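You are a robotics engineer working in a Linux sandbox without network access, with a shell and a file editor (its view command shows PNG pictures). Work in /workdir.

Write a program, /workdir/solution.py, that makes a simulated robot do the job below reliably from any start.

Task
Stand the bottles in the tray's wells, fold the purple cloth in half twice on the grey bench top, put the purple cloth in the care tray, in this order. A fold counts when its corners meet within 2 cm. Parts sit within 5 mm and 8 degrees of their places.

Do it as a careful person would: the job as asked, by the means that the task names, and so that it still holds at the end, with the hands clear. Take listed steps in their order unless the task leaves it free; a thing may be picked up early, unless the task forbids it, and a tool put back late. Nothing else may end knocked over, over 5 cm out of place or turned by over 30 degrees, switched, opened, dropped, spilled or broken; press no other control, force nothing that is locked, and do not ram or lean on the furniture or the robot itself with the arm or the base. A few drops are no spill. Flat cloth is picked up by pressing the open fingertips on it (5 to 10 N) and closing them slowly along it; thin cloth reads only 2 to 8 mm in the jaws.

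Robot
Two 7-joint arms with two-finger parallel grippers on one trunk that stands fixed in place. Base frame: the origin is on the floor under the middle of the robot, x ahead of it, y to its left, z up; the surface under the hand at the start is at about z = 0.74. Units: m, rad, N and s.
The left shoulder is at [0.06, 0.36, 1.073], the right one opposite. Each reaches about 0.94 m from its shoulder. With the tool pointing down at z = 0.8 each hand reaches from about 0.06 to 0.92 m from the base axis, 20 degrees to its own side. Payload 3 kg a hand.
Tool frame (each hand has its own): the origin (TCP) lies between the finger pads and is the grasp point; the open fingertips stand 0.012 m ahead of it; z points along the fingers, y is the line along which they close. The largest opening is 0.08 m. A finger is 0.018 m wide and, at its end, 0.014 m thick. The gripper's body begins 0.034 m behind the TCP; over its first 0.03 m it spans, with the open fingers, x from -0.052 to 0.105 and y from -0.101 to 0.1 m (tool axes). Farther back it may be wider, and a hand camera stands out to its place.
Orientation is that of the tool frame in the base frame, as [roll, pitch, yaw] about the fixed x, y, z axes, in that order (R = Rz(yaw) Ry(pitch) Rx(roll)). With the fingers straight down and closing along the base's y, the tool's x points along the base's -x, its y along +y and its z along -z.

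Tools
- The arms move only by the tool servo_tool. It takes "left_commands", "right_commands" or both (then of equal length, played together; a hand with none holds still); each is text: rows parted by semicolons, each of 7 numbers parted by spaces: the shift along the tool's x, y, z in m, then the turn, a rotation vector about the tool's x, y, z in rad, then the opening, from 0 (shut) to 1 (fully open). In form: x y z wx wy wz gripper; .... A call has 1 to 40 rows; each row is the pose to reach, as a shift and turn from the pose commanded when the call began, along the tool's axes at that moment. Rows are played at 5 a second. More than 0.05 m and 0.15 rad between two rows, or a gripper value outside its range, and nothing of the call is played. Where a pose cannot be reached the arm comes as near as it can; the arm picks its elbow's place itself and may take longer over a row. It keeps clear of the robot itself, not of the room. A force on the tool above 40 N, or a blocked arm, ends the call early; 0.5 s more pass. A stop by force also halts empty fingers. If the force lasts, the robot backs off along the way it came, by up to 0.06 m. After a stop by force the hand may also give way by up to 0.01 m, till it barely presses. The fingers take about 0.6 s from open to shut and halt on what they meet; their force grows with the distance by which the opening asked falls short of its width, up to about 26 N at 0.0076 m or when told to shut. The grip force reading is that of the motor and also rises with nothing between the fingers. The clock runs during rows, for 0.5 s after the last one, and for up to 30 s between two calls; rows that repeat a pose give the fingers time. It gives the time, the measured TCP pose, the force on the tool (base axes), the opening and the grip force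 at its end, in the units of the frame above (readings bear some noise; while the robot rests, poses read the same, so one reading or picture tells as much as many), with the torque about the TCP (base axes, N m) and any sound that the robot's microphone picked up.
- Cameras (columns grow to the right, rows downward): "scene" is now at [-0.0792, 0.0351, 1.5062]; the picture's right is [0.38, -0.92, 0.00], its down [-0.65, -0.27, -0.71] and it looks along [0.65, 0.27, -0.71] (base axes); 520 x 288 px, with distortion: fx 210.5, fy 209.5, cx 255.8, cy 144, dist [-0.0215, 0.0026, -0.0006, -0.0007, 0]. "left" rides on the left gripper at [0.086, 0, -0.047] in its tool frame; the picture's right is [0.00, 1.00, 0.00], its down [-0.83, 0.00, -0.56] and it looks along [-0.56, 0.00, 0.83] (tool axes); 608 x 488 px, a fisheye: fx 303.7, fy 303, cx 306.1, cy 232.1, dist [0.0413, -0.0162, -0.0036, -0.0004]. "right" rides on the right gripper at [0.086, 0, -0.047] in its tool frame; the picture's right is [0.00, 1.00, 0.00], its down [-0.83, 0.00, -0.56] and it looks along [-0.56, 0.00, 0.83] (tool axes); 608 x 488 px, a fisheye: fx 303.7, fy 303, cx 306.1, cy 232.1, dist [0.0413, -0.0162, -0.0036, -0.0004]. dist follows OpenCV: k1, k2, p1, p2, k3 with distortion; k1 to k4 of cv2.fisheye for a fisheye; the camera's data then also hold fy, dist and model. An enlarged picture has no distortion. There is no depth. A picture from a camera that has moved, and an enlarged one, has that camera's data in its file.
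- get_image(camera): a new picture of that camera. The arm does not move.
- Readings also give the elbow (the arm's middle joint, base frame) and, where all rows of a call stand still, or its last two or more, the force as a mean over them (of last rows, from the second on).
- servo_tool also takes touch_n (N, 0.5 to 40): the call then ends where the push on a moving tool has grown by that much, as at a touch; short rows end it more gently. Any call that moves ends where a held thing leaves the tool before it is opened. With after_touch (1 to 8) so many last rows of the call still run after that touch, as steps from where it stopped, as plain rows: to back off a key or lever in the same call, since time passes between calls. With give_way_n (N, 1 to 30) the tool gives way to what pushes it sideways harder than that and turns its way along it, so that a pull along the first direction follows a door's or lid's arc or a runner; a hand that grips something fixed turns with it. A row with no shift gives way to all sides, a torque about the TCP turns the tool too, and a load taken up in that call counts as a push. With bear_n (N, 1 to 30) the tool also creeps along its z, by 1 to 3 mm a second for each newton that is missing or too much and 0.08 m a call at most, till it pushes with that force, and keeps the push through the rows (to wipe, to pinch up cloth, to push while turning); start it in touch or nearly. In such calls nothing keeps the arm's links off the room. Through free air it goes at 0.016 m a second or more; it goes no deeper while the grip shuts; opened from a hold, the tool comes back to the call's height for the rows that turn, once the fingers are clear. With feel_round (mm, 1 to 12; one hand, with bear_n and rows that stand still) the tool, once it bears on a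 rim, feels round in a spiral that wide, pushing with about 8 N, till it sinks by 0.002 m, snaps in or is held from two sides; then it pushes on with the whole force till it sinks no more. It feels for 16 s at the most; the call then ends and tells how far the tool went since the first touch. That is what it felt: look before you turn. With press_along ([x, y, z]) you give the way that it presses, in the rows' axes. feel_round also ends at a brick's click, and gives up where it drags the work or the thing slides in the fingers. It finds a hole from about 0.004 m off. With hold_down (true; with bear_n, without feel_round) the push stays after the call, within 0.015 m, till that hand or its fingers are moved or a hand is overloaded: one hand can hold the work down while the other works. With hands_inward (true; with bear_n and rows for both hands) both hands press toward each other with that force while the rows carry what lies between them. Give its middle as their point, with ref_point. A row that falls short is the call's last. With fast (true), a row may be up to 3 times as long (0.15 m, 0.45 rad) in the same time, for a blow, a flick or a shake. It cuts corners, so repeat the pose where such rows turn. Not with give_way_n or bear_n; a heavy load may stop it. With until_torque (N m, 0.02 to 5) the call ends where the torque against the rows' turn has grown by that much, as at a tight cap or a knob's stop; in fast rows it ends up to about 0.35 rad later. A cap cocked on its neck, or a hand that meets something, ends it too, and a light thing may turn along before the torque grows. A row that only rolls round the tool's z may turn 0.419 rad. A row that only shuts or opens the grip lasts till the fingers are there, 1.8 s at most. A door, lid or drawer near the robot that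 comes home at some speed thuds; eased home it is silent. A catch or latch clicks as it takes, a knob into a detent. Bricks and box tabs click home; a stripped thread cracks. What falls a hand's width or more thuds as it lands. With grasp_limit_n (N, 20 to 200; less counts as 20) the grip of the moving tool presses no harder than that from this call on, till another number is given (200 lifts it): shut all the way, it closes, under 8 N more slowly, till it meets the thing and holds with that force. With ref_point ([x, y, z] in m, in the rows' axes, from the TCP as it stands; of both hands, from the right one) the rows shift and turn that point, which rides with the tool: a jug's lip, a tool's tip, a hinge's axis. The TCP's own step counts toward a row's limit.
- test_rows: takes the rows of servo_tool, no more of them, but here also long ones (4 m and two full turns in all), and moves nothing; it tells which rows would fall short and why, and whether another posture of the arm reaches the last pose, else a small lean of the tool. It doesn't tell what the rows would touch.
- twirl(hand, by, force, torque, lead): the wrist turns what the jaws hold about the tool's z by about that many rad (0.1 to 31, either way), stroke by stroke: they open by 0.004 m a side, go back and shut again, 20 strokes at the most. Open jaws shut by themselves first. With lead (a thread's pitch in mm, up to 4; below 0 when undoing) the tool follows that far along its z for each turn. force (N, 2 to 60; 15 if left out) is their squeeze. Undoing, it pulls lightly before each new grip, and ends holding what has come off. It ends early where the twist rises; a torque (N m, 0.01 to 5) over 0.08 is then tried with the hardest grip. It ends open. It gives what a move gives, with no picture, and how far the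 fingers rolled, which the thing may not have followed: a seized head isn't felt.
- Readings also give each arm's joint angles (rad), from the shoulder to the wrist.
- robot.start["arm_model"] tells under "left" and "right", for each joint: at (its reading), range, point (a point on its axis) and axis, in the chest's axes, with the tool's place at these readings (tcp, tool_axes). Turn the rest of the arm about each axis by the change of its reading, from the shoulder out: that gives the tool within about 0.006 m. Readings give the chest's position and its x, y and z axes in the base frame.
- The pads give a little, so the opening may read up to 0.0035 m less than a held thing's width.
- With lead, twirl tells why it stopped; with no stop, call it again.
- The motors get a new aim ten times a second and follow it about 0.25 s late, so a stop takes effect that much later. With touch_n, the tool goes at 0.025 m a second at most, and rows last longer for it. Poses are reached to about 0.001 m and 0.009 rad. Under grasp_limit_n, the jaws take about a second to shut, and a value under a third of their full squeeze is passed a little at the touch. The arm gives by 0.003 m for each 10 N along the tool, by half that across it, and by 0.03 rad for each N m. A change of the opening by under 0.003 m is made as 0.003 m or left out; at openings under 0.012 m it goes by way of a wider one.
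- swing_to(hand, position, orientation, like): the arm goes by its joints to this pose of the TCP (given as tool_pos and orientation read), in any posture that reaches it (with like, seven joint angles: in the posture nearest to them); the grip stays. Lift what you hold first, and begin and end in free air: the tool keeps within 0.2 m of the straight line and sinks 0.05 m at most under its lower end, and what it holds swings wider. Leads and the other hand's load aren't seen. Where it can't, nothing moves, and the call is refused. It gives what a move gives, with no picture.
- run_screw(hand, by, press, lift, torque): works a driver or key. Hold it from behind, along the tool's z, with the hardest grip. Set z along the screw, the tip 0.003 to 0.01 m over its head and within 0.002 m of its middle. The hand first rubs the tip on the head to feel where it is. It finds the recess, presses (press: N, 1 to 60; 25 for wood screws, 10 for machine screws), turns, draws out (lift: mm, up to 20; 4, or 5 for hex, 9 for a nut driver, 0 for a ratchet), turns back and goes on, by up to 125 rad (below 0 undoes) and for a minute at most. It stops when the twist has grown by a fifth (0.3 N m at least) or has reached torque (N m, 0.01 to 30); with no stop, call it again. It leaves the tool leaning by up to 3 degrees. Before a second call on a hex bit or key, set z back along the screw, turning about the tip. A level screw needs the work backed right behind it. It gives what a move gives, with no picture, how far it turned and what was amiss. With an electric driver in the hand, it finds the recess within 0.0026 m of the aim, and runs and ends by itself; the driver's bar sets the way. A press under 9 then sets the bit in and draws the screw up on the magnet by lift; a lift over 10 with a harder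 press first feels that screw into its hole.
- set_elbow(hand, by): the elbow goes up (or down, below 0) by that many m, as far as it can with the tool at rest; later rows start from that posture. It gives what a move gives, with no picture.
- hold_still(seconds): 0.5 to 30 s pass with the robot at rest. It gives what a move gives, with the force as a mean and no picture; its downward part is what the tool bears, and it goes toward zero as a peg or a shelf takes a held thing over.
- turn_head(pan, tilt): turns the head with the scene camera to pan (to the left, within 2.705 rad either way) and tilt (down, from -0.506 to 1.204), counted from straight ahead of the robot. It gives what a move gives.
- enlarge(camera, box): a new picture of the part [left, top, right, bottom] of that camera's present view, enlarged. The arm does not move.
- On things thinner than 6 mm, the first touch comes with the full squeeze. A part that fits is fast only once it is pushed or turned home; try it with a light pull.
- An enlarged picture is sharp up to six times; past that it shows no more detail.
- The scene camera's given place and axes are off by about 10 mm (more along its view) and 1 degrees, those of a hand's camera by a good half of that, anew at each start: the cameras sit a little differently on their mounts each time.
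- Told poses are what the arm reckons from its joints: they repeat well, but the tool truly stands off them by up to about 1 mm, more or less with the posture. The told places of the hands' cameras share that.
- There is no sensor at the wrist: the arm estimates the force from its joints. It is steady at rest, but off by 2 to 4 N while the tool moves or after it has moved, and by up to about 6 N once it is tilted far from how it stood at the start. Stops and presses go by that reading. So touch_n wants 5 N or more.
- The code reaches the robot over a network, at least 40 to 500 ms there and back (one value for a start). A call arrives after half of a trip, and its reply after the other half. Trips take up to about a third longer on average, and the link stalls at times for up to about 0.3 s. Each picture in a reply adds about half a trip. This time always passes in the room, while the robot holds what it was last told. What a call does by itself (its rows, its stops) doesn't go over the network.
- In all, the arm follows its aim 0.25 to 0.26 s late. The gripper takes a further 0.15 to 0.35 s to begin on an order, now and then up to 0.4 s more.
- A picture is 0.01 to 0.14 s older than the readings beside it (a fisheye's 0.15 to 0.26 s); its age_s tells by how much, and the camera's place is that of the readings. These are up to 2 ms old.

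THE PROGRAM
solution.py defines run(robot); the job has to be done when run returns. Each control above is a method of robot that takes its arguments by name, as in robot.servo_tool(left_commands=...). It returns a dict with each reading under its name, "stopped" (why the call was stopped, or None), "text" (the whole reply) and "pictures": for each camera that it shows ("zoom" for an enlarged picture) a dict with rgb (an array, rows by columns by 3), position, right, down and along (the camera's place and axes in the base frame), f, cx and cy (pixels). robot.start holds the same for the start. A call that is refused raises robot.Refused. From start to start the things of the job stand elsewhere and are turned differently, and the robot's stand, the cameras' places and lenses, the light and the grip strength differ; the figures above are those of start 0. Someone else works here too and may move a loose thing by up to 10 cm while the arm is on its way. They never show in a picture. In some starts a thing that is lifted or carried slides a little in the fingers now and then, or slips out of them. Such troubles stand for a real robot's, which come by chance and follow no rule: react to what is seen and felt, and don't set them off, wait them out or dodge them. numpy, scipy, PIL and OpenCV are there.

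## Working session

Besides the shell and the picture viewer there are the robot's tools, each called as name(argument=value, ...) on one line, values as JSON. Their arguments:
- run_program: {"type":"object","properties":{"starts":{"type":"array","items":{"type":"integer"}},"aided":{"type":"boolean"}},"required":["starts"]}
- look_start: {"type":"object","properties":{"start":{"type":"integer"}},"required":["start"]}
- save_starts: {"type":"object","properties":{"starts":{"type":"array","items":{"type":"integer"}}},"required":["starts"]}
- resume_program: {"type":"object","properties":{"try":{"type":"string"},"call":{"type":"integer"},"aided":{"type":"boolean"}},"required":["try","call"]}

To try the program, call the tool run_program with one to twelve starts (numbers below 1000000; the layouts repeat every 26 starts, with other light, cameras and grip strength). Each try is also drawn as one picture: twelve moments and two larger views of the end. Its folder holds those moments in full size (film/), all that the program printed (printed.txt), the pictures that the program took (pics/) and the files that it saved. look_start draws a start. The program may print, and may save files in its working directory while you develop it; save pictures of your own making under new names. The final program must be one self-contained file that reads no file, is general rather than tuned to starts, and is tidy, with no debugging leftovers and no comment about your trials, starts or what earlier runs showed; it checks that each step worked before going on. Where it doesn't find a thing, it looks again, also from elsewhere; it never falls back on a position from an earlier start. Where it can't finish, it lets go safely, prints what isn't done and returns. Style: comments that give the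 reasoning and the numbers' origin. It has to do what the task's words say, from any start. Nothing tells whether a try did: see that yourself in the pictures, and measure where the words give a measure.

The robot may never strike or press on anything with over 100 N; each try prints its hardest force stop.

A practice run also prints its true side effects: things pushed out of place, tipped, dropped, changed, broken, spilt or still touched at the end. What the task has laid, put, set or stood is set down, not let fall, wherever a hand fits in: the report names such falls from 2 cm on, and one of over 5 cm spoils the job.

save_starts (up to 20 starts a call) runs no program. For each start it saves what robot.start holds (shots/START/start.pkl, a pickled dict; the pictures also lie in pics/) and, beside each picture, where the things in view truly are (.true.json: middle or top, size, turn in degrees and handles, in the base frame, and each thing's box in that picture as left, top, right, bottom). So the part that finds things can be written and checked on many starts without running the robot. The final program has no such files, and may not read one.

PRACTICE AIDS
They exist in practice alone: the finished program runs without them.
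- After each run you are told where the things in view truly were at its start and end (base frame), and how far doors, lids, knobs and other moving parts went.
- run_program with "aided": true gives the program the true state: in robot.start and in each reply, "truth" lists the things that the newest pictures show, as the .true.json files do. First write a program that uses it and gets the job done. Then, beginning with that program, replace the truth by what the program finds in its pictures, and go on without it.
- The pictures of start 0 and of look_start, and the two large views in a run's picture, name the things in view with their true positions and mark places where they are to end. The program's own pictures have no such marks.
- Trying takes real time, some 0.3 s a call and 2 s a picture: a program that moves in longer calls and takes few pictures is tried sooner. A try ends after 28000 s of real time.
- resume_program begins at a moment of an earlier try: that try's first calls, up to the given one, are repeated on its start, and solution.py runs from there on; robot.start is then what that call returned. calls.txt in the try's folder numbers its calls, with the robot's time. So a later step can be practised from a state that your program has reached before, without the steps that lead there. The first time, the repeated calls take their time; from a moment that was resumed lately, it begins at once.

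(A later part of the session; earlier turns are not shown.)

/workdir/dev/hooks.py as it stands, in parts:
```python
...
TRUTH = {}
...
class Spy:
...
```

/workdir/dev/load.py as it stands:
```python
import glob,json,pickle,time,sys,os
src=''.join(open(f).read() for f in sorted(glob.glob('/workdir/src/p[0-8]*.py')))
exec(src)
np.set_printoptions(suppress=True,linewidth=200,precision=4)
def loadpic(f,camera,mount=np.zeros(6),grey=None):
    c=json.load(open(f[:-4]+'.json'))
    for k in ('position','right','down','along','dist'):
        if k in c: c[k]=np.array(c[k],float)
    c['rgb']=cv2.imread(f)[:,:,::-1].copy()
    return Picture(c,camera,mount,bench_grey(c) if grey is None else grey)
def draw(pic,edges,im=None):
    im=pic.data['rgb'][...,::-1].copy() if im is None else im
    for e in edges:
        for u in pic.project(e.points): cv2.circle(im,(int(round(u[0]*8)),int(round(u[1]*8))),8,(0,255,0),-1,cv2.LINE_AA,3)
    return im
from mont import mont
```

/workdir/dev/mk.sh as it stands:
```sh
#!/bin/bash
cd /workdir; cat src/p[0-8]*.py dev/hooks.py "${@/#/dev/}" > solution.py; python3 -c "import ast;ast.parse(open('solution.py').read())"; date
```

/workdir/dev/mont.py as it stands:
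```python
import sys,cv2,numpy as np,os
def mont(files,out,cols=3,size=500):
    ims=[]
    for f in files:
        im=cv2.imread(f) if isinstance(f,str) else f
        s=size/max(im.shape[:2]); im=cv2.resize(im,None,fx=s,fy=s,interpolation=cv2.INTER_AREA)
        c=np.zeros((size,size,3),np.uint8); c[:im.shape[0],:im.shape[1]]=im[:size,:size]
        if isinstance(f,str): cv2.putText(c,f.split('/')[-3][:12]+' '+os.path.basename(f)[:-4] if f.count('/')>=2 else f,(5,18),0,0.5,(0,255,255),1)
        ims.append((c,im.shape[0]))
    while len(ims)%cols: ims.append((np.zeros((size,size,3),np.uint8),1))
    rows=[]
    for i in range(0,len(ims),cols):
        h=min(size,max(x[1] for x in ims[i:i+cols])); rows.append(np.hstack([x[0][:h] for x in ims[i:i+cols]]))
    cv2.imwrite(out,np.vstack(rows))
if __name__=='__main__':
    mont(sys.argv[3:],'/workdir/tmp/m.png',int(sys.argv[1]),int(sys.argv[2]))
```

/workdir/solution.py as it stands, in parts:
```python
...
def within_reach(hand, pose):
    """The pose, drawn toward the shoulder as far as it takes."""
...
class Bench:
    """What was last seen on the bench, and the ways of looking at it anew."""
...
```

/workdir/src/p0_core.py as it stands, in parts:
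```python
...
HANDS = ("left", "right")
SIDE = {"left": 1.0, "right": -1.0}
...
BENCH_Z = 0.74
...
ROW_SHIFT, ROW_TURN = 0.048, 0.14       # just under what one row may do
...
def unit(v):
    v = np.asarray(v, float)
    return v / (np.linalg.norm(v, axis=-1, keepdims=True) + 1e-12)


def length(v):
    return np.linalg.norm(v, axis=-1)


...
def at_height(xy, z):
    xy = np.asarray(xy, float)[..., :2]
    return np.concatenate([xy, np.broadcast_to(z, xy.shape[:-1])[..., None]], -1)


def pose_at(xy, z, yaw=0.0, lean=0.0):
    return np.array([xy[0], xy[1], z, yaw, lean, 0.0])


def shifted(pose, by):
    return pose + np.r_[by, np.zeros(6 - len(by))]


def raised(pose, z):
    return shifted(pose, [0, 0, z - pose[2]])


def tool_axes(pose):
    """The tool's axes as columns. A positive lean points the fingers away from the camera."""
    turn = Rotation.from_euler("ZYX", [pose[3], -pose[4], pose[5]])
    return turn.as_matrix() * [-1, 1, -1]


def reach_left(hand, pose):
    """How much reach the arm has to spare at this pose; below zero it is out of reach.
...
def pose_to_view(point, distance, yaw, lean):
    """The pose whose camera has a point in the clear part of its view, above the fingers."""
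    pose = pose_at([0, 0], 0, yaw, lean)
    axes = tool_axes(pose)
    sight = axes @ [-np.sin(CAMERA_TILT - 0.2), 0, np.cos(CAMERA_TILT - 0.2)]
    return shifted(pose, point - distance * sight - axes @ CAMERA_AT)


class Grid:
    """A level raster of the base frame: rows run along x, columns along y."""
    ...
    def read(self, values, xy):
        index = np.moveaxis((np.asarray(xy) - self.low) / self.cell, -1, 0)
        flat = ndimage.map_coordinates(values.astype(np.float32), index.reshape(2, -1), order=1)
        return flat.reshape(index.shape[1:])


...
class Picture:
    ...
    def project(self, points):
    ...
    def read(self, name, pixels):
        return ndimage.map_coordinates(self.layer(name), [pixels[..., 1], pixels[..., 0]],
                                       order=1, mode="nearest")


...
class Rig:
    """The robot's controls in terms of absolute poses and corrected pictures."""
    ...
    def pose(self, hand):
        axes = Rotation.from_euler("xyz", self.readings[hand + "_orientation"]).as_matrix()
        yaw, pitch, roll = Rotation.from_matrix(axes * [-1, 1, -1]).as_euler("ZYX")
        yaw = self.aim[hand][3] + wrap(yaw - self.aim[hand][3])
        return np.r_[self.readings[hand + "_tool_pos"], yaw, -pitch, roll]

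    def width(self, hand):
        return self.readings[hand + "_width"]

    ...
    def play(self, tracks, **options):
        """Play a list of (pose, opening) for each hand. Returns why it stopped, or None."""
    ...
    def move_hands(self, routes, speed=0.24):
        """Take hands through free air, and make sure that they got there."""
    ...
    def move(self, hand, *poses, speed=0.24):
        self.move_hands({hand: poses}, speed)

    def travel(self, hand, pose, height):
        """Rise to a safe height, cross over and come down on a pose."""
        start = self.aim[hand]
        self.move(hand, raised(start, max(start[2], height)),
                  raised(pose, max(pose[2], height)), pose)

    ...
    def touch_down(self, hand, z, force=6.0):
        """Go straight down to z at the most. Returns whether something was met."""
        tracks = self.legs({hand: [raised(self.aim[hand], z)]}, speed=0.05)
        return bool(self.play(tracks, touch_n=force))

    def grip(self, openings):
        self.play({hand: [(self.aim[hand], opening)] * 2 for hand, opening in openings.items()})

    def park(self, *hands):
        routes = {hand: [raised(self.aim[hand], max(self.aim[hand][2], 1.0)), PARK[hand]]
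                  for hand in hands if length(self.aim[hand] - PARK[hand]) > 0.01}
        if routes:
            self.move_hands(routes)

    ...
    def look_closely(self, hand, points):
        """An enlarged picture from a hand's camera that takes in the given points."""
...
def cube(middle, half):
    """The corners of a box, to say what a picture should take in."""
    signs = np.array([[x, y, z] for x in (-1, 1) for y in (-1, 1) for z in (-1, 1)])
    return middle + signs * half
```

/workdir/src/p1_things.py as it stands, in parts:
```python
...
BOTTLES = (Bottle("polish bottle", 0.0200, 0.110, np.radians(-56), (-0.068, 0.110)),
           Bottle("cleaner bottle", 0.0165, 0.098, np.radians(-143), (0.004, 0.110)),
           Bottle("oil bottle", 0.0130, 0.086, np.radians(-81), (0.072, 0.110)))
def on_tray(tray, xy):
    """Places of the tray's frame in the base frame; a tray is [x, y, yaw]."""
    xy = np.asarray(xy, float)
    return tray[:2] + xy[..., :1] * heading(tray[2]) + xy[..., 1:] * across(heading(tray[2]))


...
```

View /workdir/tmp/m.png

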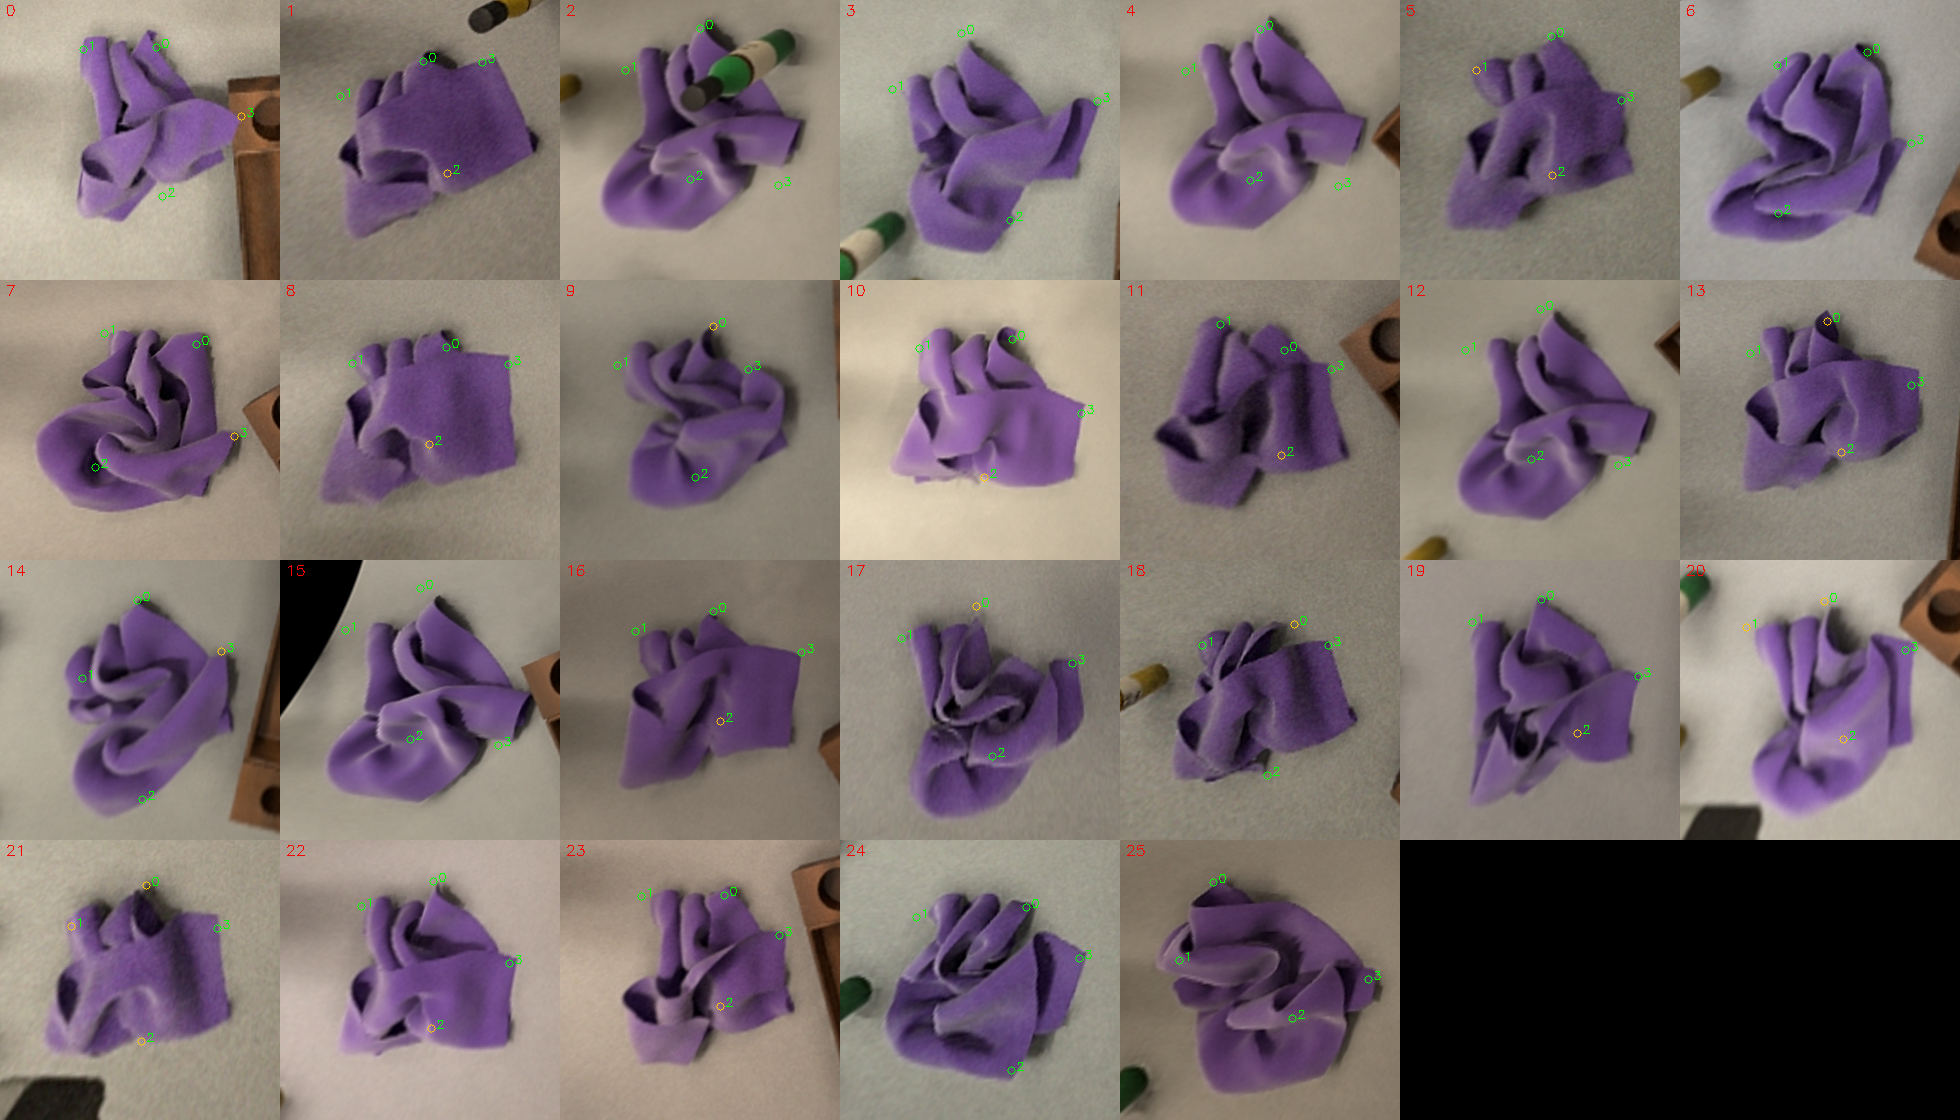

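```bash
cd /workdir && cat > dev/cl.py <<'E'
STATES={1:([0.0036,-0.0064,-0.0043,-0.0115,-0.0102,-0.0076],[0.0043,0,0.0035,-0.0005,0.0002,-0.0093],[0.6899,0.4086,1.6906]),
        11:([0.004,0.0015,0.0112,0.0033,-0.0002,-0.0032],[-0.0026,0.0018,-0.0013,-0.007,-0.0024,-0.0086],[0.5963,0.3746,2.2043])}
def resume(robot,s):
    rig=Rig(Spy(robot)); bench=Bench(rig)
    rig.mount['left'],rig.mount['right'],bench.tray=(np.array(v) for v in STATES[s])
    bench.bottles={b:on_tray(bench.tray,b.well) for b in BOTTLES}
    return rig,bench
NS=[0]
def snap(rig,tag,box=(215,45,425,205)):
    rig.robot.get_image(camera='scene')
    t=TRUTH['purple cloth']; c=np.array(t['own_corners'])
    o=rig.robot.enlarge(camera='scene',box=list(box))
    im=o['pictures']['zoom']['rgb'][...,::-1].copy(); cv2.putText(im,tag,(5,20),0,0.7,(0,255,255),2)
    cv2.imwrite(f'snap{NS[0]:02d}.png',im); NS[0]+=1
    print(tag,'t=%.0f'%rig.readings['clock'],'#%d'%rig.robot.n,c.tolist(),t['lies_open'],t['top_z'],'w',rig.width('left'),rig.width('right'))
    return c
def pinch(rig,hand,xy,yaw,opening=0.04,top=0.82,force=7,rows=10):
    rig.opening[hand]=opening
    rig.travel(hand,pose_at(xy,top,yaw),0.88)
    rig.move(hand,pose_at(xy,0.77,yaw),speed=0.1)
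    rig.touch_down(hand,0.748)
    p=rig.aim[hand]
    rig.play({hand:[(p,o) for o in np.r_[opening,np.linspace(opening,0,rows),0,0]]},bear_n=force)
    rig.grip({hand:0.0})
    return rig.width(hand)
E
cat > dev/e6.py <<'E'
def run(robot):
    rig,bench=resume(robot,1)
    rig.park('left','right')
    c=snap(rig,'start'); mid=np.array(TRUTH['purple cloth']['centre'][:2])
    pinch(rig,'right',c[1,:2]+[0.012,0.005],0.0)
    rig.move('right',raised(rig.aim['right'],0.79),pose_at([0.48,-0.12],0.79),speed=0.12)
    c=snap(rig,'dragged')
    pinch(rig,'left',c[0,:2]+[0.012,0],0.0)
    c=snap(rig,'pinched')
    rig.move_hands({h:[raised(rig.aim[h],0.85),pose_at([0.55,0.02+SIDE[h]*0.115],1.08)] for h in HANDS},speed=0.15)
    c=snap(rig,'up')
    for k in range(5):
        rig.move_hands({h:[shifted(rig.aim[h],[0,SIDE[h]*0.005,0])] for h in HANDS},speed=0.1)
        print(length(rig.pose('left')[:3]-rig.pose('right')[:3]),rig.readings['left_force'],rig.readings['right_force'],rig.width('left'),rig.width('right'))
        if rig.readings['right_force'][1]-rig.readings['left_force'][1]>7: break
    c=snap(rig,'taut')
E
dev/mk.sh cl.py e6.py
```

```text
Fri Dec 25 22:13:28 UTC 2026
```

resume_program(try="runs/008_start1", call=84, aided=true)

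```text
start 1: the program crashed; ended at 195 s after 12 calls; force stops 0; side effects: gc cloth is still touched; picture: runs/011_start1/film.png
truly, at the start (base frame, m): care tray middle [0.689, 0.408, 0.755], turned 97.0 degrees; polish bottle middle [0.607, -0.142, 0.795], turned 56.0 degrees; cleaner bottle middle [0.737, -0.103, 0.789], turned 100.0 degrees; oil bottle middle [0.544, 0.225, 0.783], turned 33.0 degrees; purple cloth middle [0.702, 0.105, 0.758], its own corners [[0.623, 0.108, 0.741], [0.658, 0.025, 0.744], [0.735, 0.132, 0.77], [0.624, 0.167, 0.741]], 24% lying open; grey bench top top [0.749, -0.467, 0.74], turned -90.0 degrees; tray top [0.717, 0.412, 0.745], turned 97.0 degrees; red plug middle [0.531, -0.225, 0.746], turned -90.0 degrees; red lead middle [0.631, -0.245, 0.743]; red plug middle [0.531, -0.265, 0.746], turned -90.0 degrees; yellow plug middle [0.531, -0.31, 0.746], turned -90.0 degrees; yellow lead middle [0.63, -0.33, 0.743]; yellow plug middle [0.531, -0.35, 0.746], turned -90.0 degrees; tape tray middle [0.27, 0.624, 0.757], turned 0.0 degrees; orange plug middle [0.53, -0.461, 0.746], turned -180.0 degrees; orange plug middle [0.49, -0.461, 0.746], turned 180.0 degrees
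truly, at the end (base frame, m): care tray middle [0.689, 0.408, 0.755], turned 97.0 degrees; polish bottle middle [0.589, 0.327, 0.8], turned 49.0 degrees; cleaner bottle middle [0.579, 0.399, 0.794], turned 70.0 degrees; oil bottle middle [0.572, 0.467, 0.788], turned -8.0 degrees; purple cloth middle [0.551, -0.052, 0.755], its own corners [[0.485, 0.0, 0.741], [0.466, -0.121, 0.787], [0.59, -0.045, 0.766], [0.51, 0.042, 0.741]], 27% lying open; grey bench top top [0.749, -0.467, 0.74], turned -90.0 degrees; tray top [0.717, 0.412, 0.745], turned 97.0 degrees; red plug middle [0.531, -0.225, 0.746], turned -90.0 degrees; red plug middle [0.531, -0.265, 0.746], turned -90.0 degrees; yellow plug middle [0.531, -0.31, 0.746], turned -90.0 degrees; red lead middle [0.631, -0.245, 0.743]; yellow plug middle [0.531, -0.35, 0.746], turned -90.0 degrees; yellow lead middle [0.63, -0.33, 0.743]; orange plug middle [0.49, -0.461, 0.746], turned 180.0 degrees; orange plug middle [0.53, -0.461, 0.746], turned -180.0 degrees; orange lead middle [0.51, -0.56, 0.743]
start t=164 #3 [[0.623, 0.108, 0.741], [0.658, 0.025, 0.744], [0.735, 0.132, 0.77], [0.624, 0.167, 0.741]] 0.24 0.789 w 0.0799 0.0799
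dragged t=189 #11 [[0.485, 0.0, 0.741], [0.466, -0.121, 0.787], [0.59, -0.045, 0.766], [0.51, 0.042, 0.741]] 0.27 0.787 w 0.0799 0.0019
Traceback (most recent call last):
  File "solution.py", line 1035, in run
    pinch(rig,'left',c[0,:2]+[0.012,0],0.0)
    ~~~~~^^^^^^^^^^^^^^^^^^^^^^^^^^^^^^^^^^
  File "solution.py", line 1021, in pinch
    rig.travel(hand,pose_at(xy,top,yaw),0.88)
    ~~~~~~~~~~^^^^^^^^^^^^^^^^^^^^^^^^^^^^^^^
  File "solution.py", line 335, in travel
    self.move(hand, raised(start, max(start[2], height)),
    ~~~~~~~~~^^^^^^^^^^^^^^^^^^^^^^^^^^^^^^^^^^^^^^^^^^^^
  File "solution.py", line 330, in move
    self.move_hands({hand: poses}, speed)
    ~~~~~~~~~~~~~~~^^^^^^^^^^^^^^^^^^^^^^
  File "solution.py", line 327, in move_hands
    raise Setback(f"the {hand} hand fell short of its pose")
<run_path>.Setback: the left hand fell short of its pose
```

```bash
cd /workdir && cat runs/011_start1/log.txt | cut -c1-200; python3 dev/mont.py 2 700 runs/011_start1/snap*.png
```

```text
  #1 t=163.8 l p=[0.4202, 0.4504, 1.0993] F=[0.5, -0.3, -0.5] w=0.0799   
  #1 t=163.8 r p=[0.4203, -0.4503, 1.0998] F=[0.1, 0.7, -0.9] w=0.0799   
  #2 get_image scene
  #3 enlarge scene
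  #4 t=170.2 r p=[0.6693, 0.0302, 0.8194] F=[1.4, -0.3, 0.1] w=0.0401   
  #5 t=172.1 r p=[0.6694, 0.03, 0.7692] F=[-1.4, -0.6, 1.2] w=0.0401   
  #6 t=174.0 r p=[0.6705, 0.0303, 0.7551] F=[0.7, -0.5, 2.8] w=0.0401 {'touch_n': 6.0} stopped in row 3 (right hand): the force on the tool changed by as much as was asked; the  
  #7 t=183.7 r p=[0.6704, 0.0314, 0.7548] F=[0.1, 0.5, 6.9] w=0.0019 {'bear_n': 7}  
  #8 t=185.0 r p=[0.6704, 0.0314, 0.7548] F=[0.2, 0.5, 6.9] w=0.0019   
  #9 t=189.2 r p=[0.4795, -0.1218, 0.7861] F=[-1.7, 1.2, 0.2] w=0.0019   
  #10 get_image scene
  #11 enlarge scene
  #12 t=194.5 l p=[0.4926, 0.0274, 0.8922] F=[0.3, 0.5, 0.5] w=0.0401   
```

View /workdir/tmp/m.png

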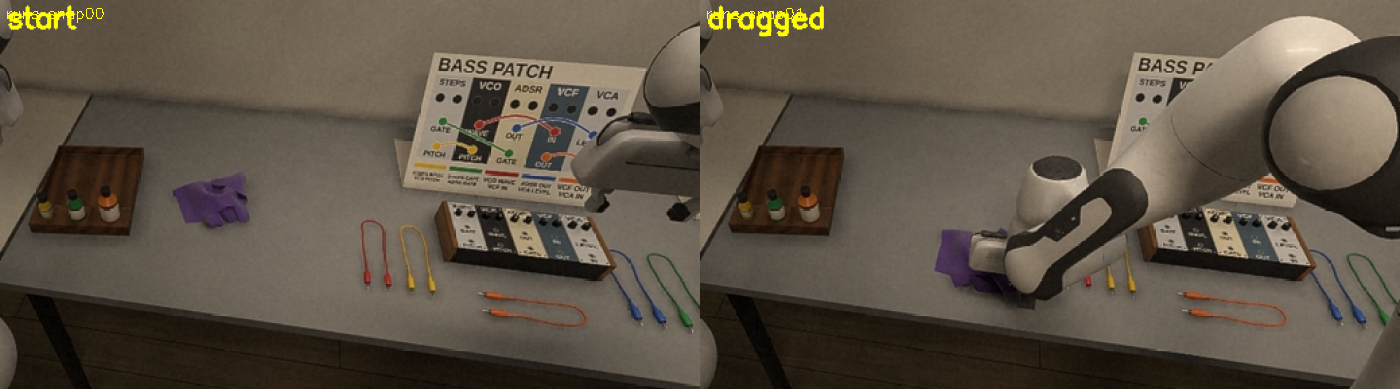

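```bash
cd /workdir && python3 - <<'E'
import re
s=open('dev/cl.py').read()
s=s.replace("box=(215,45,425,205)","box=(150,50,370,230)")
s+='''
def top(rig,hand,xy,tag,half=0.22,yaw=0.0):
    pose=within_reach(hand,pose_to_view(at_height(xy,BENCH_Z),0.42,yaw,-0.3))
    rig.move(hand,raised(rig.aim[hand],max(0.95,rig.aim[hand][2])),pose)
    rig.robot.get_image(camera=hand)
    c=np.array(TRUTH['purple cloth']['own_corners'])
    p=rig.look_closely(hand,cube(at_height(xy,BENCH_Z),[half,half,0]))
    g=Grid(np.array(xy)-0.25,np.array(xy)+0.25,0.0007)
    px=p.project(at_height(g.xy[::-1,::-1],BENCH_Z+0.003)).astype(np.float32)
    im=cv2.remap(p.data['rgb'][...,::-1],px[...,0],px[...,1],cv2.INTER_CUBIC)
    im=np.clip(im*(150/p.grey.mean()),0,255).astype(np.uint8)
    for i,q in enumerate(c):
        u=len(g.xy)-1-(q[:2]-g.low)/g.cell
        cv2.circle(im,(int(u[1]),int(u[0])),5,(0,255,0) if q[2]<0.75 else (0,200,255),1); cv2.putText(im,str(i),(int(u[1])+7,int(u[0])),0,0.6,(0,255,0),1)
    cv2.putText(im,tag,(5,50),0,0.7,(0,255,255),2)
    cv2.imwrite(f'snap{NS[0]:02d}.png',im); NS[0]+=1
    print(tag,'#%d'%rig.robot.n,c.tolist(),TRUTH['purple cloth']['lies_open'],TRUTH['purple cloth']['top_z'])
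    return c
'''
open('dev/cl.py','w').write(s)
E
cat > dev/e6.py <<'E'
def run(robot):
    rig,bench=resume(robot,1)
    rig.robot.turn_head(pan=0.03,tilt=0.8)
    rig.park('left','right')
    c=top(rig,'left',[0.68,0.1],'start',0.15); rig.park('left')
    pinch(rig,'right',c[1,:2]+[0.012,0.005],0.0)
    rig.move('right',raised(rig.aim['right'],0.95),pose_at([0.72,0.15],1.16),speed=0.2)
    c=snap(rig,'hang')
    rig.move('right',pose_at([0.72,0.15],1.10),pose_at([0.50,-0.10],0.79),pose_at([0.47,-0.13],0.78),speed=0.15)
    c=top(rig,'left',[0.62,0.04],'laid')
    d=unit(c[:,:2].mean(0)-c[0,:2])
    rig.move('right',pose_at([0.47,-0.13],0.78,np.pi/2))
    pinch(rig,'left',c[0,:2]+0.015*d,-np.pi/2)
    c=snap(rig,'pinched')
    rig.move_hands({h:[raised(rig.aim[h],0.85),pose_at([0.55,0.02+SIDE[h]*0.115],1.08,-SIDE[h]*np.pi/2)] for h in HANDS},speed=0.15)
    c=snap(rig,'up')
    for k in range(6):
        rig.move_hands({h:[shifted(rig.aim[h],[0,SIDE[h]*0.005,0])] for h in HANDS},speed=0.1)
        print(length(rig.pose('left')[:3]-rig.pose('right')[:3]),rig.readings['left_force'],rig.readings['right_force'],rig.width('left'),rig.width('right'))
        if rig.readings['right_force'][1]-rig.readings['left_force'][1]>7: break
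    c=snap(rig,'taut')
E
dev/mk.sh cl.py e6.py
```

```text
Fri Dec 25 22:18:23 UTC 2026
```

resume_program(try="runs/008_start1", call=84, aided=true)

```text
start 1: the program crashed; ended at 199 s after 13 calls; force stops 0; side effects: gc cloth is still touched; picture: runs/012_start1/film.png
truly, at the start (base frame, m): care tray middle [0.689, 0.408, 0.755], turned 97.0 degrees; polish bottle middle [0.607, -0.142, 0.795], turned 56.0 degrees; cleaner bottle middle [0.737, -0.103, 0.789], turned 100.0 degrees; oil bottle middle [0.544, 0.225, 0.783], turned 33.0 degrees; purple cloth middle [0.702, 0.105, 0.758], its own corners [[0.623, 0.108, 0.741], [0.658, 0.025, 0.744], [0.735, 0.132, 0.77], [0.624, 0.167, 0.741]], 24% lying open; grey bench top top [0.749, -0.467, 0.74], turned -90.0 degrees; tray top [0.717, 0.412, 0.745], turned 97.0 degrees; red plug middle [0.531, -0.225, 0.746], turned -90.0 degrees; red lead middle [0.631, -0.245, 0.743]; red plug middle [0.531, -0.265, 0.746], turned -90.0 degrees; yellow plug middle [0.531, -0.31, 0.746], turned -90.0 degrees; yellow lead middle [0.63, -0.33, 0.743]; yellow plug middle [0.531, -0.35, 0.746], turned -90.0 degrees; tape tray middle [0.27, 0.624, 0.757], turned 0.0 degrees; orange plug middle [0.53, -0.461, 0.746], turned -180.0 degrees; orange plug middle [0.49, -0.461, 0.746], turned 180.0 degrees
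truly, at the end (base frame, m): care tray middle [0.689, 0.408, 0.755], turned 97.0 degrees; polish bottle middle [0.589, 0.327, 0.8], turned 49.0 degrees; cleaner bottle middle [0.579, 0.399, 0.794], turned 70.0 degrees; oil bottle middle [0.572, 0.467, 0.788], turned -8.0 degrees; purple cloth middle [0.687, 0.095, 0.854], its own corners [[0.629, 0.139, 0.789], [0.685, 0.093, 1.051], [0.694, 0.057, 0.796], [0.607, 0.129, 0.741]], 15% lying open; tray top [0.717, 0.412, 0.745], turned 97.0 degrees; tape tray middle [0.27, 0.624, 0.757], turned 0.0 degrees
start #6 [[0.623, 0.108, 0.741], [0.658, 0.025, 0.744], [0.735, 0.132, 0.77], [0.624, 0.167, 0.741]] 0.24 0.789
Traceback (most recent call last):
  File "solution.py", line 1052, in run
    rig.move('right',raised(rig.aim['right'],0.95),pose_at([0.72,0.15],1.16),speed=0.2)
    ~~~~~~~~^^^^^^^^^^^^^^^^^^^^^^^^^^^^^^^^^^^^^^^^^^^^^^^^^^^^^^^^^^^^^^^^^^^^^^^^^^^
  File "solution.py", line 330, in move
    self.move_hands({hand: poses}, speed)
    ~~~~~~~~~~~~~~~^^^^^^^^^^^^^^^^^^^^^^
  File "solution.py", line 327, in move_hands
    raise Setback(f"the {hand} hand fell short of its pose")
<run_path>.Setback: the right hand fell short of its pose
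```

```bash
cd /workdir && d=$(ls -d runs/* | tail -1); python3 dev/mont.py 3 620 $d/snap*.png
```

```text
(no output)
```

View /workdir/tmp/m.png

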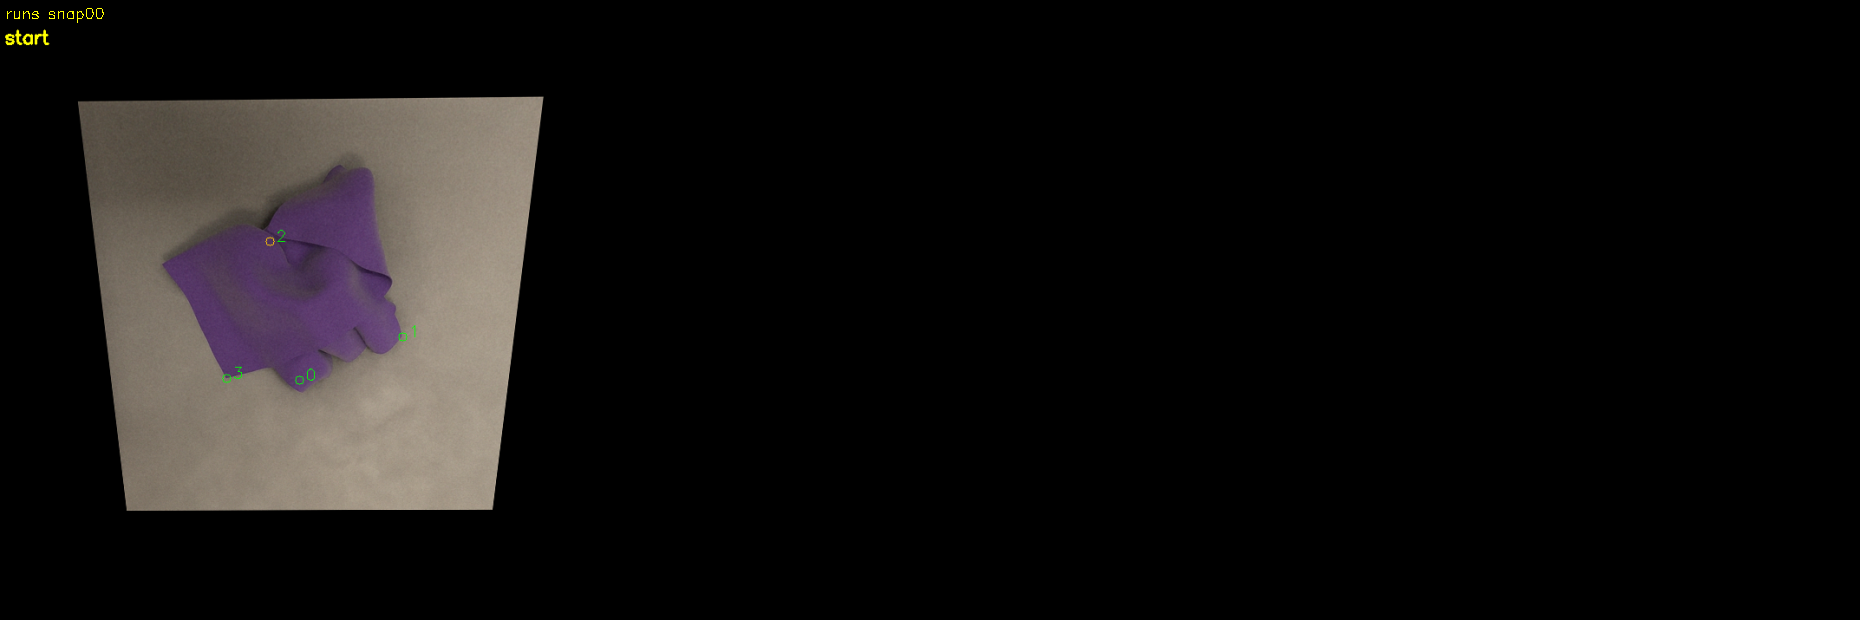

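```bash
cd /workdir && python3 - <<'E'
s=open('dev/e6.py').read()
s=s.replace("""    c=top(rig,'left',[0.68,0.1],'start',0.15); rig.park('left')
""","""    c=snap(rig,'start')
""")
s=s.replace("pose_at([0.72,0.15],1.16)","pose_at([0.70,0.12],1.15,0.6,0.6)").replace("pose_at([0.72,0.15],1.10),pose_at([0.50,-0.10],0.79)","pose_at([0.70,0.12],1.10,0.6,0.6),pose_at([0.50,-0.10],0.79,0.6,0.2)")
open('dev/e6.py','w').write(s)
E
dev/mk.sh cl.py e6.py
cat > dev/last.sh <<'E'
#!/bin/bash
cd /workdir; d=$(ls -d runs/* | tail -1); python3 dev/mont.py ${1:-3} ${2:-600} $d/snap*.png; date
E
chmod +x dev/last.sh
```

```text
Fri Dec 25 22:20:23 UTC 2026
```

resume_program(try="runs/008_start1", call=84, aided=true)

```text
start 1: the program ran to its end; ended at 232 s after 31 calls; force stops 0; side effects: gc cloth is still touched; picture: runs/013_start1/film.png
truly, at the start (base frame, m): care tray middle [0.689, 0.408, 0.755], turned 97.0 degrees; polish bottle middle [0.607, -0.142, 0.795], turned 56.0 degrees; cleaner bottle middle [0.737, -0.103, 0.789], turned 100.0 degrees; oil bottle middle [0.544, 0.225, 0.783], turned 33.0 degrees; purple cloth middle [0.702, 0.105, 0.758], its own corners [[0.623, 0.108, 0.741], [0.658, 0.025, 0.744], [0.735, 0.132, 0.77], [0.624, 0.167, 0.741]], 24% lying open; grey bench top top [0.749, -0.467, 0.74], turned -90.0 degrees; tray top [0.717, 0.412, 0.745], turned 97.0 degrees; red plug middle [0.531, -0.225, 0.746], turned -90.0 degrees; red lead middle [0.631, -0.245, 0.743]; red plug middle [0.531, -0.265, 0.746], turned -90.0 degrees; yellow plug middle [0.531, -0.31, 0.746], turned -90.0 degrees; yellow lead middle [0.63, -0.33, 0.743]; yellow plug middle [0.531, -0.35, 0.746], turned -90.0 degrees; tape tray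 middle [0.27, 0.624, 0.757], turned 0.0 degrees; orange plug middle [0.53, -0.461, 0.746], turned -180.0 degrees; orange plug middle [0.49, -0.461, 0.746], turned 180.0 degrees
truly, at the end (base frame, m): care tray middle [0.689, 0.408, 0.755], turned 97.0 degrees; polish bottle middle [0.589, 0.327, 0.8], turned 49.0 degrees; cleaner bottle middle [0.579, 0.399, 0.794], turned 70.0 degrees; oil bottle middle [0.572, 0.467, 0.788], turned -8.0 degrees; purple cloth middle [0.555, 0.086, 1.024], its own corners [[0.565, 0.052, 0.926], [0.548, -0.107, 1.074], [0.561, 0.072, 0.926], [0.502, 0.13, 0.99]], 15% lying open; tray top [0.717, 0.412, 0.745], turned 97.0 degrees; red plug middle [0.531, -0.225, 0.746], turned -90.0 degrees; red plug middle [0.531, -0.265, 0.746], turned -90.0 degrees; red lead middle [0.631, -0.245, 0.743]; yellow plug middle [0.531, -0.31, 0.746], turned -90.0 degrees; yellow lead middle [0.63, -0.33, 0.743]; yellow plug middle [0.531, -0.35, 0.746], turned -90.0 degrees
start t=165 #4 [[0.623, 0.108, 0.741], [0.658, 0.025, 0.744], [0.735, 0.132, 0.77], [0.624, 0.167, 0.741]] 0.24 0.789 w 0.0799 0.0799
hang t=191 #12 [[0.693, 0.068, 0.863], [0.695, 0.116, 1.132], [0.733, 0.097, 0.902], [0.662, 0.109, 0.761]] 0.13 1.145 w 0.0799 0.0017
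laid #17 [[0.551, 0.023, 0.741], [0.456, -0.129, 0.772], [0.609, 0.028, 0.75], [0.567, 0.068, 0.745]] 0.3 0.78
pinched t=223 #25 [[0.548, 0.007, 0.74], [0.469, -0.141, 0.772], [0.579, 0.011, 0.741], [0.534, 0.038, 0.746]] 0.23 0.779 w 0.0029 0.0017
up t=228 #28 [[0.553, 0.055, 0.924], [0.549, -0.104, 1.073], [0.553, 0.113, 0.963], [0.503, 0.128, 0.99]] 0.21 1.083 w 0.0029 0.0017
0.23054134119502295 [1.1, -12.0, -0.7] [-1.6, 11.5, 0.1] 0.0029 0.0017
taut t=230 #31 [[0.567, 0.055, 0.925], [0.548, -0.107, 1.074], [0.57, 0.079, 0.929], [0.501, 0.13, 0.991]] 0.16 1.08 w 0.0029 0.0017
```

```bash
/workdir/dev/last.sh
```

```text
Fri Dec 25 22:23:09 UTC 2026
```

View /workdir/tmp/m.png

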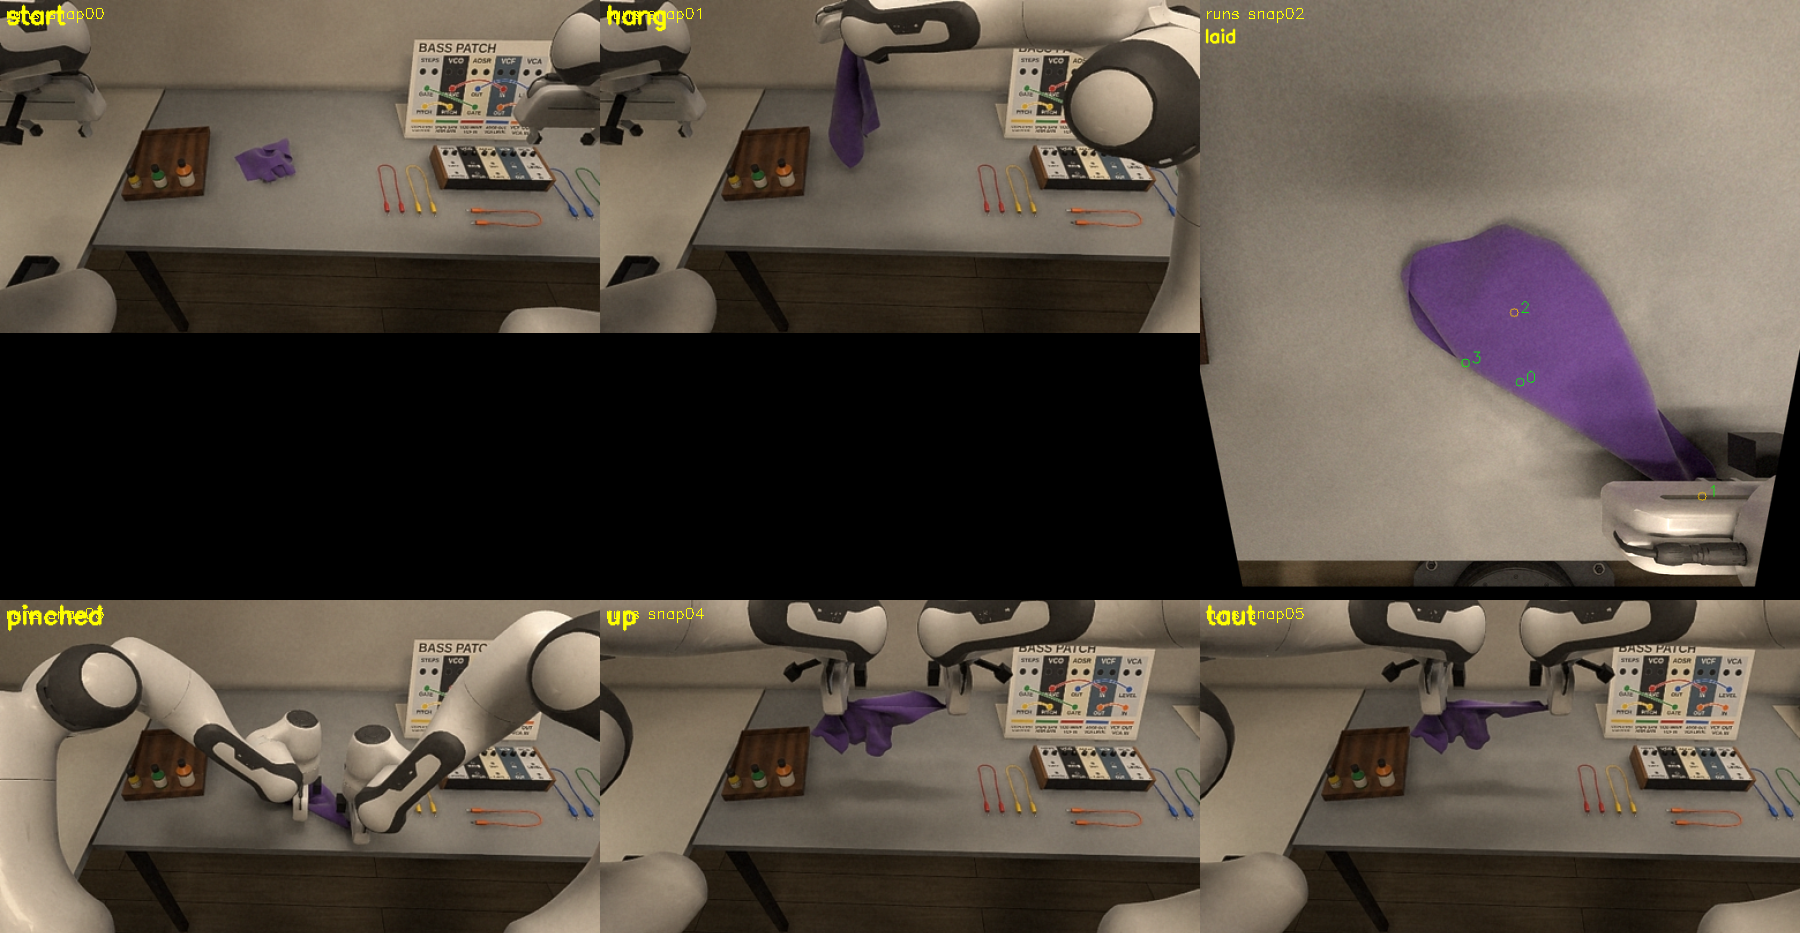

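```bash
cd /workdir && cat >> dev/cl.py <<'E'
def both(rig,*pts,span,yc=0.02,speed=0.2,turn=np.pi/2):
    """pts: (x,z,tilt) with tilt>0: fingers point away from the robot"""
    R={h:[] for h in HANDS}
    for x,z,t in pts:
        for h in HANDS:
            R[h].append(np.array([x,yc+SIDE[h]*span/2,z,-SIDE[h]*turn,t*np.cos(turn),-SIDE[h]*t*np.sin(turn)]))
    return R
def line(rig,routes,speed):
    """constant speed, no easing"""
    tracks={h:[] for h in routes}; at=dict(rig.aim)
    for goals in zip(*routes.values()):
        ways={h:g-at[h] for h,g in zip(routes,goals)}
        n=int(np.ceil(max(max(length(w[:3])/(speed/5),length(w[3:])/ROW_TURN) for w in ways.values())))
        for u in np.arange(1,n+1)/n:
            for h,w in ways.items(): tracks[h].append((at[h]+u*w,rig.opening[h]))
        at.update(zip(routes,goals))
    r=rig.play(tracks)
    if r: print('STOP',r)
def release(rig,hands,opening=0.03):
    rig.grip({h:opening for h in hands})
    rig.move_hands({h:[raised(rig.aim[h],0.86)] for h in hands},speed=0.12)
E
python3 - <<'E'
import sys; sys.path.insert(0,'/workdir/dev')
from load import *
for h in HANDS:
  for sg in (1,-1):
    p=np.array([0.8,SIDE[h]*0.13,1.1,-SIDE[h]*np.pi/2,0,sg*0.5]); print(h,sg,tool_axes(p)[:,2],reach_left(h,p))
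E
cat > dev/e6.py <<'E'
def run(robot):
    rig,bench=resume(robot,1)
    s=0.215
    rig.move_hands(both(rig,(0.82,1.06,0.6),span=s))
    c=snap(rig,'hang')
    line(rig,both(rig,(0.50,0.765,0.0),(0.47,0.76,0.0),span=s),0.15)
    c=snap(rig,'down')
    release(rig,HANDS); rig.park('right')
    c=top(rig,'left',[0.6,0.02],'laid')
E
dev/mk.sh cl.py e6.py
```

```text
left 1 [ 0.4794  0.     -0.8776] 0.0744187037835703
left -1 [-0.4794 -0.     -0.8776] -0.1303014709861382
right 1 [-0.4794  0.     -0.8776] -0.1303014709861382
right -1 [ 0.4794 -0.     -0.8776] 0.0744187037835703
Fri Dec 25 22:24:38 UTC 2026
```

```bash
cd /workdir && sed -i 's/,-SIDE\[h\]\*t\*np.sin(turn)/,SIDE[h]*t*np.sin(turn)/' dev/cl.py && dev/mk.sh cl.py e6.py && tail -2 runs/013_start1/calls.txt
```

```text
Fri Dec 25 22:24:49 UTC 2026
114 230.8 s get_image
115 231.3 s enlarge
```

resume_program(try="runs/013_start1", call=115, aided=true)

```text
start 1: the program ran to its end; ended at 256 s after 13 calls; force stops 0; side effects: none; picture: runs/014_start1/film.png
truly, at the start (base frame, m): care tray middle [0.689, 0.408, 0.755], turned 97.0 degrees; polish bottle middle [0.607, -0.142, 0.795], turned 56.0 degrees; cleaner bottle middle [0.737, -0.103, 0.789], turned 100.0 degrees; oil bottle middle [0.544, 0.225, 0.783], turned 33.0 degrees; purple cloth middle [0.702, 0.105, 0.758], its own corners [[0.623, 0.108, 0.741], [0.658, 0.025, 0.744], [0.735, 0.132, 0.77], [0.624, 0.167, 0.741]], 24% lying open; grey bench top top [0.749, -0.467, 0.74], turned -90.0 degrees; tray top [0.717, 0.412, 0.745], turned 97.0 degrees; red plug middle [0.531, -0.225, 0.746], turned -90.0 degrees; red lead middle [0.631, -0.245, 0.743]; red plug middle [0.531, -0.265, 0.746], turned -90.0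 degrees; yellow plug middle [0.531, -0.31, 0.746], turned -90.0 degrees; yellow lead middle [0.63, -0.33, 0.743]; yellow plug middle [0.531, -0.35, 0.746], turned -90.0 degrees; tape tray middle [0.27, 0.624, 0.757], turned 0.0 degrees; orange plug middle [0.53, -0.461, 0.746], turned -180.0 degrees; orange plug middle [0.49, -0.461, 0.746], turned 180.0 degrees
truly, at the end (base frame, m): care tray middle [0.689, 0.408, 0.755], turned 97.0 degrees; polish bottle middle [0.589, 0.327, 0.8], turned 49.0 degrees; cleaner bottle middle [0.579, 0.399, 0.794], turned 70.0 degrees; oil bottle middle [0.572, 0.467, 0.788], turned -8.0 degrees; purple cloth middle [0.518, 0.078, 0.747], its own corners [[0.601, 0.015, 0.744], [0.466, -0.099, 0.758], [0.634, 0.09, 0.745], [0.471, 0.115, 0.742]], 36% lying open; tray top [0.717, 0.412, 0.745], turned 97.0 degrees; orange plug middle [0.49, -0.461, 0.746], turned 180.0 degrees; orange plug middle [0.53, -0.461, 0.746], turned -180.0 degrees; yellow plug middle [0.531, -0.35, 0.746], turned -90.0 degrees; orange lead middle [0.51, -0.56, 0.743]; yellow plug middle [0.531, -0.31, 0.746], turned -90.0 degrees; red plug middle [0.531, -0.265, 0.746], turned -90.0 degrees; modular synthesizer middle [0.67, -0.535, 0.772], turned -90.0 degrees; red plug middle [0.531, -0.225, 0.746], turned -90.0 degrees; red lead middle [0.631, -0.245, 0.743]; yellow lead middle [0.63, -0.33, 0.743]
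hang t=234 #3 [[0.848, 0.05, 0.917], [0.824, -0.102, 1.054], [0.847, 0.054, 0.918], [0.779, 0.124, 0.964]] 0.17 1.063 w 0.0029 0.0017
down t=239 #6 [[0.594, 0.023, 0.744], [0.471, -0.1, 0.752], [0.617, 0.089, 0.746], [0.469, 0.118, 0.742]] 0.3 0.772 w 0.0029 0.0017
laid #13 [[0.601, 0.015, 0.744], [0.466, -0.099, 0.758], [0.634, 0.09, 0.745], [0.471, 0.115, 0.742]] 0.36 0.764
```

```bash
/workdir/dev/last.sh
```

```text
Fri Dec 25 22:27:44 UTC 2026
```

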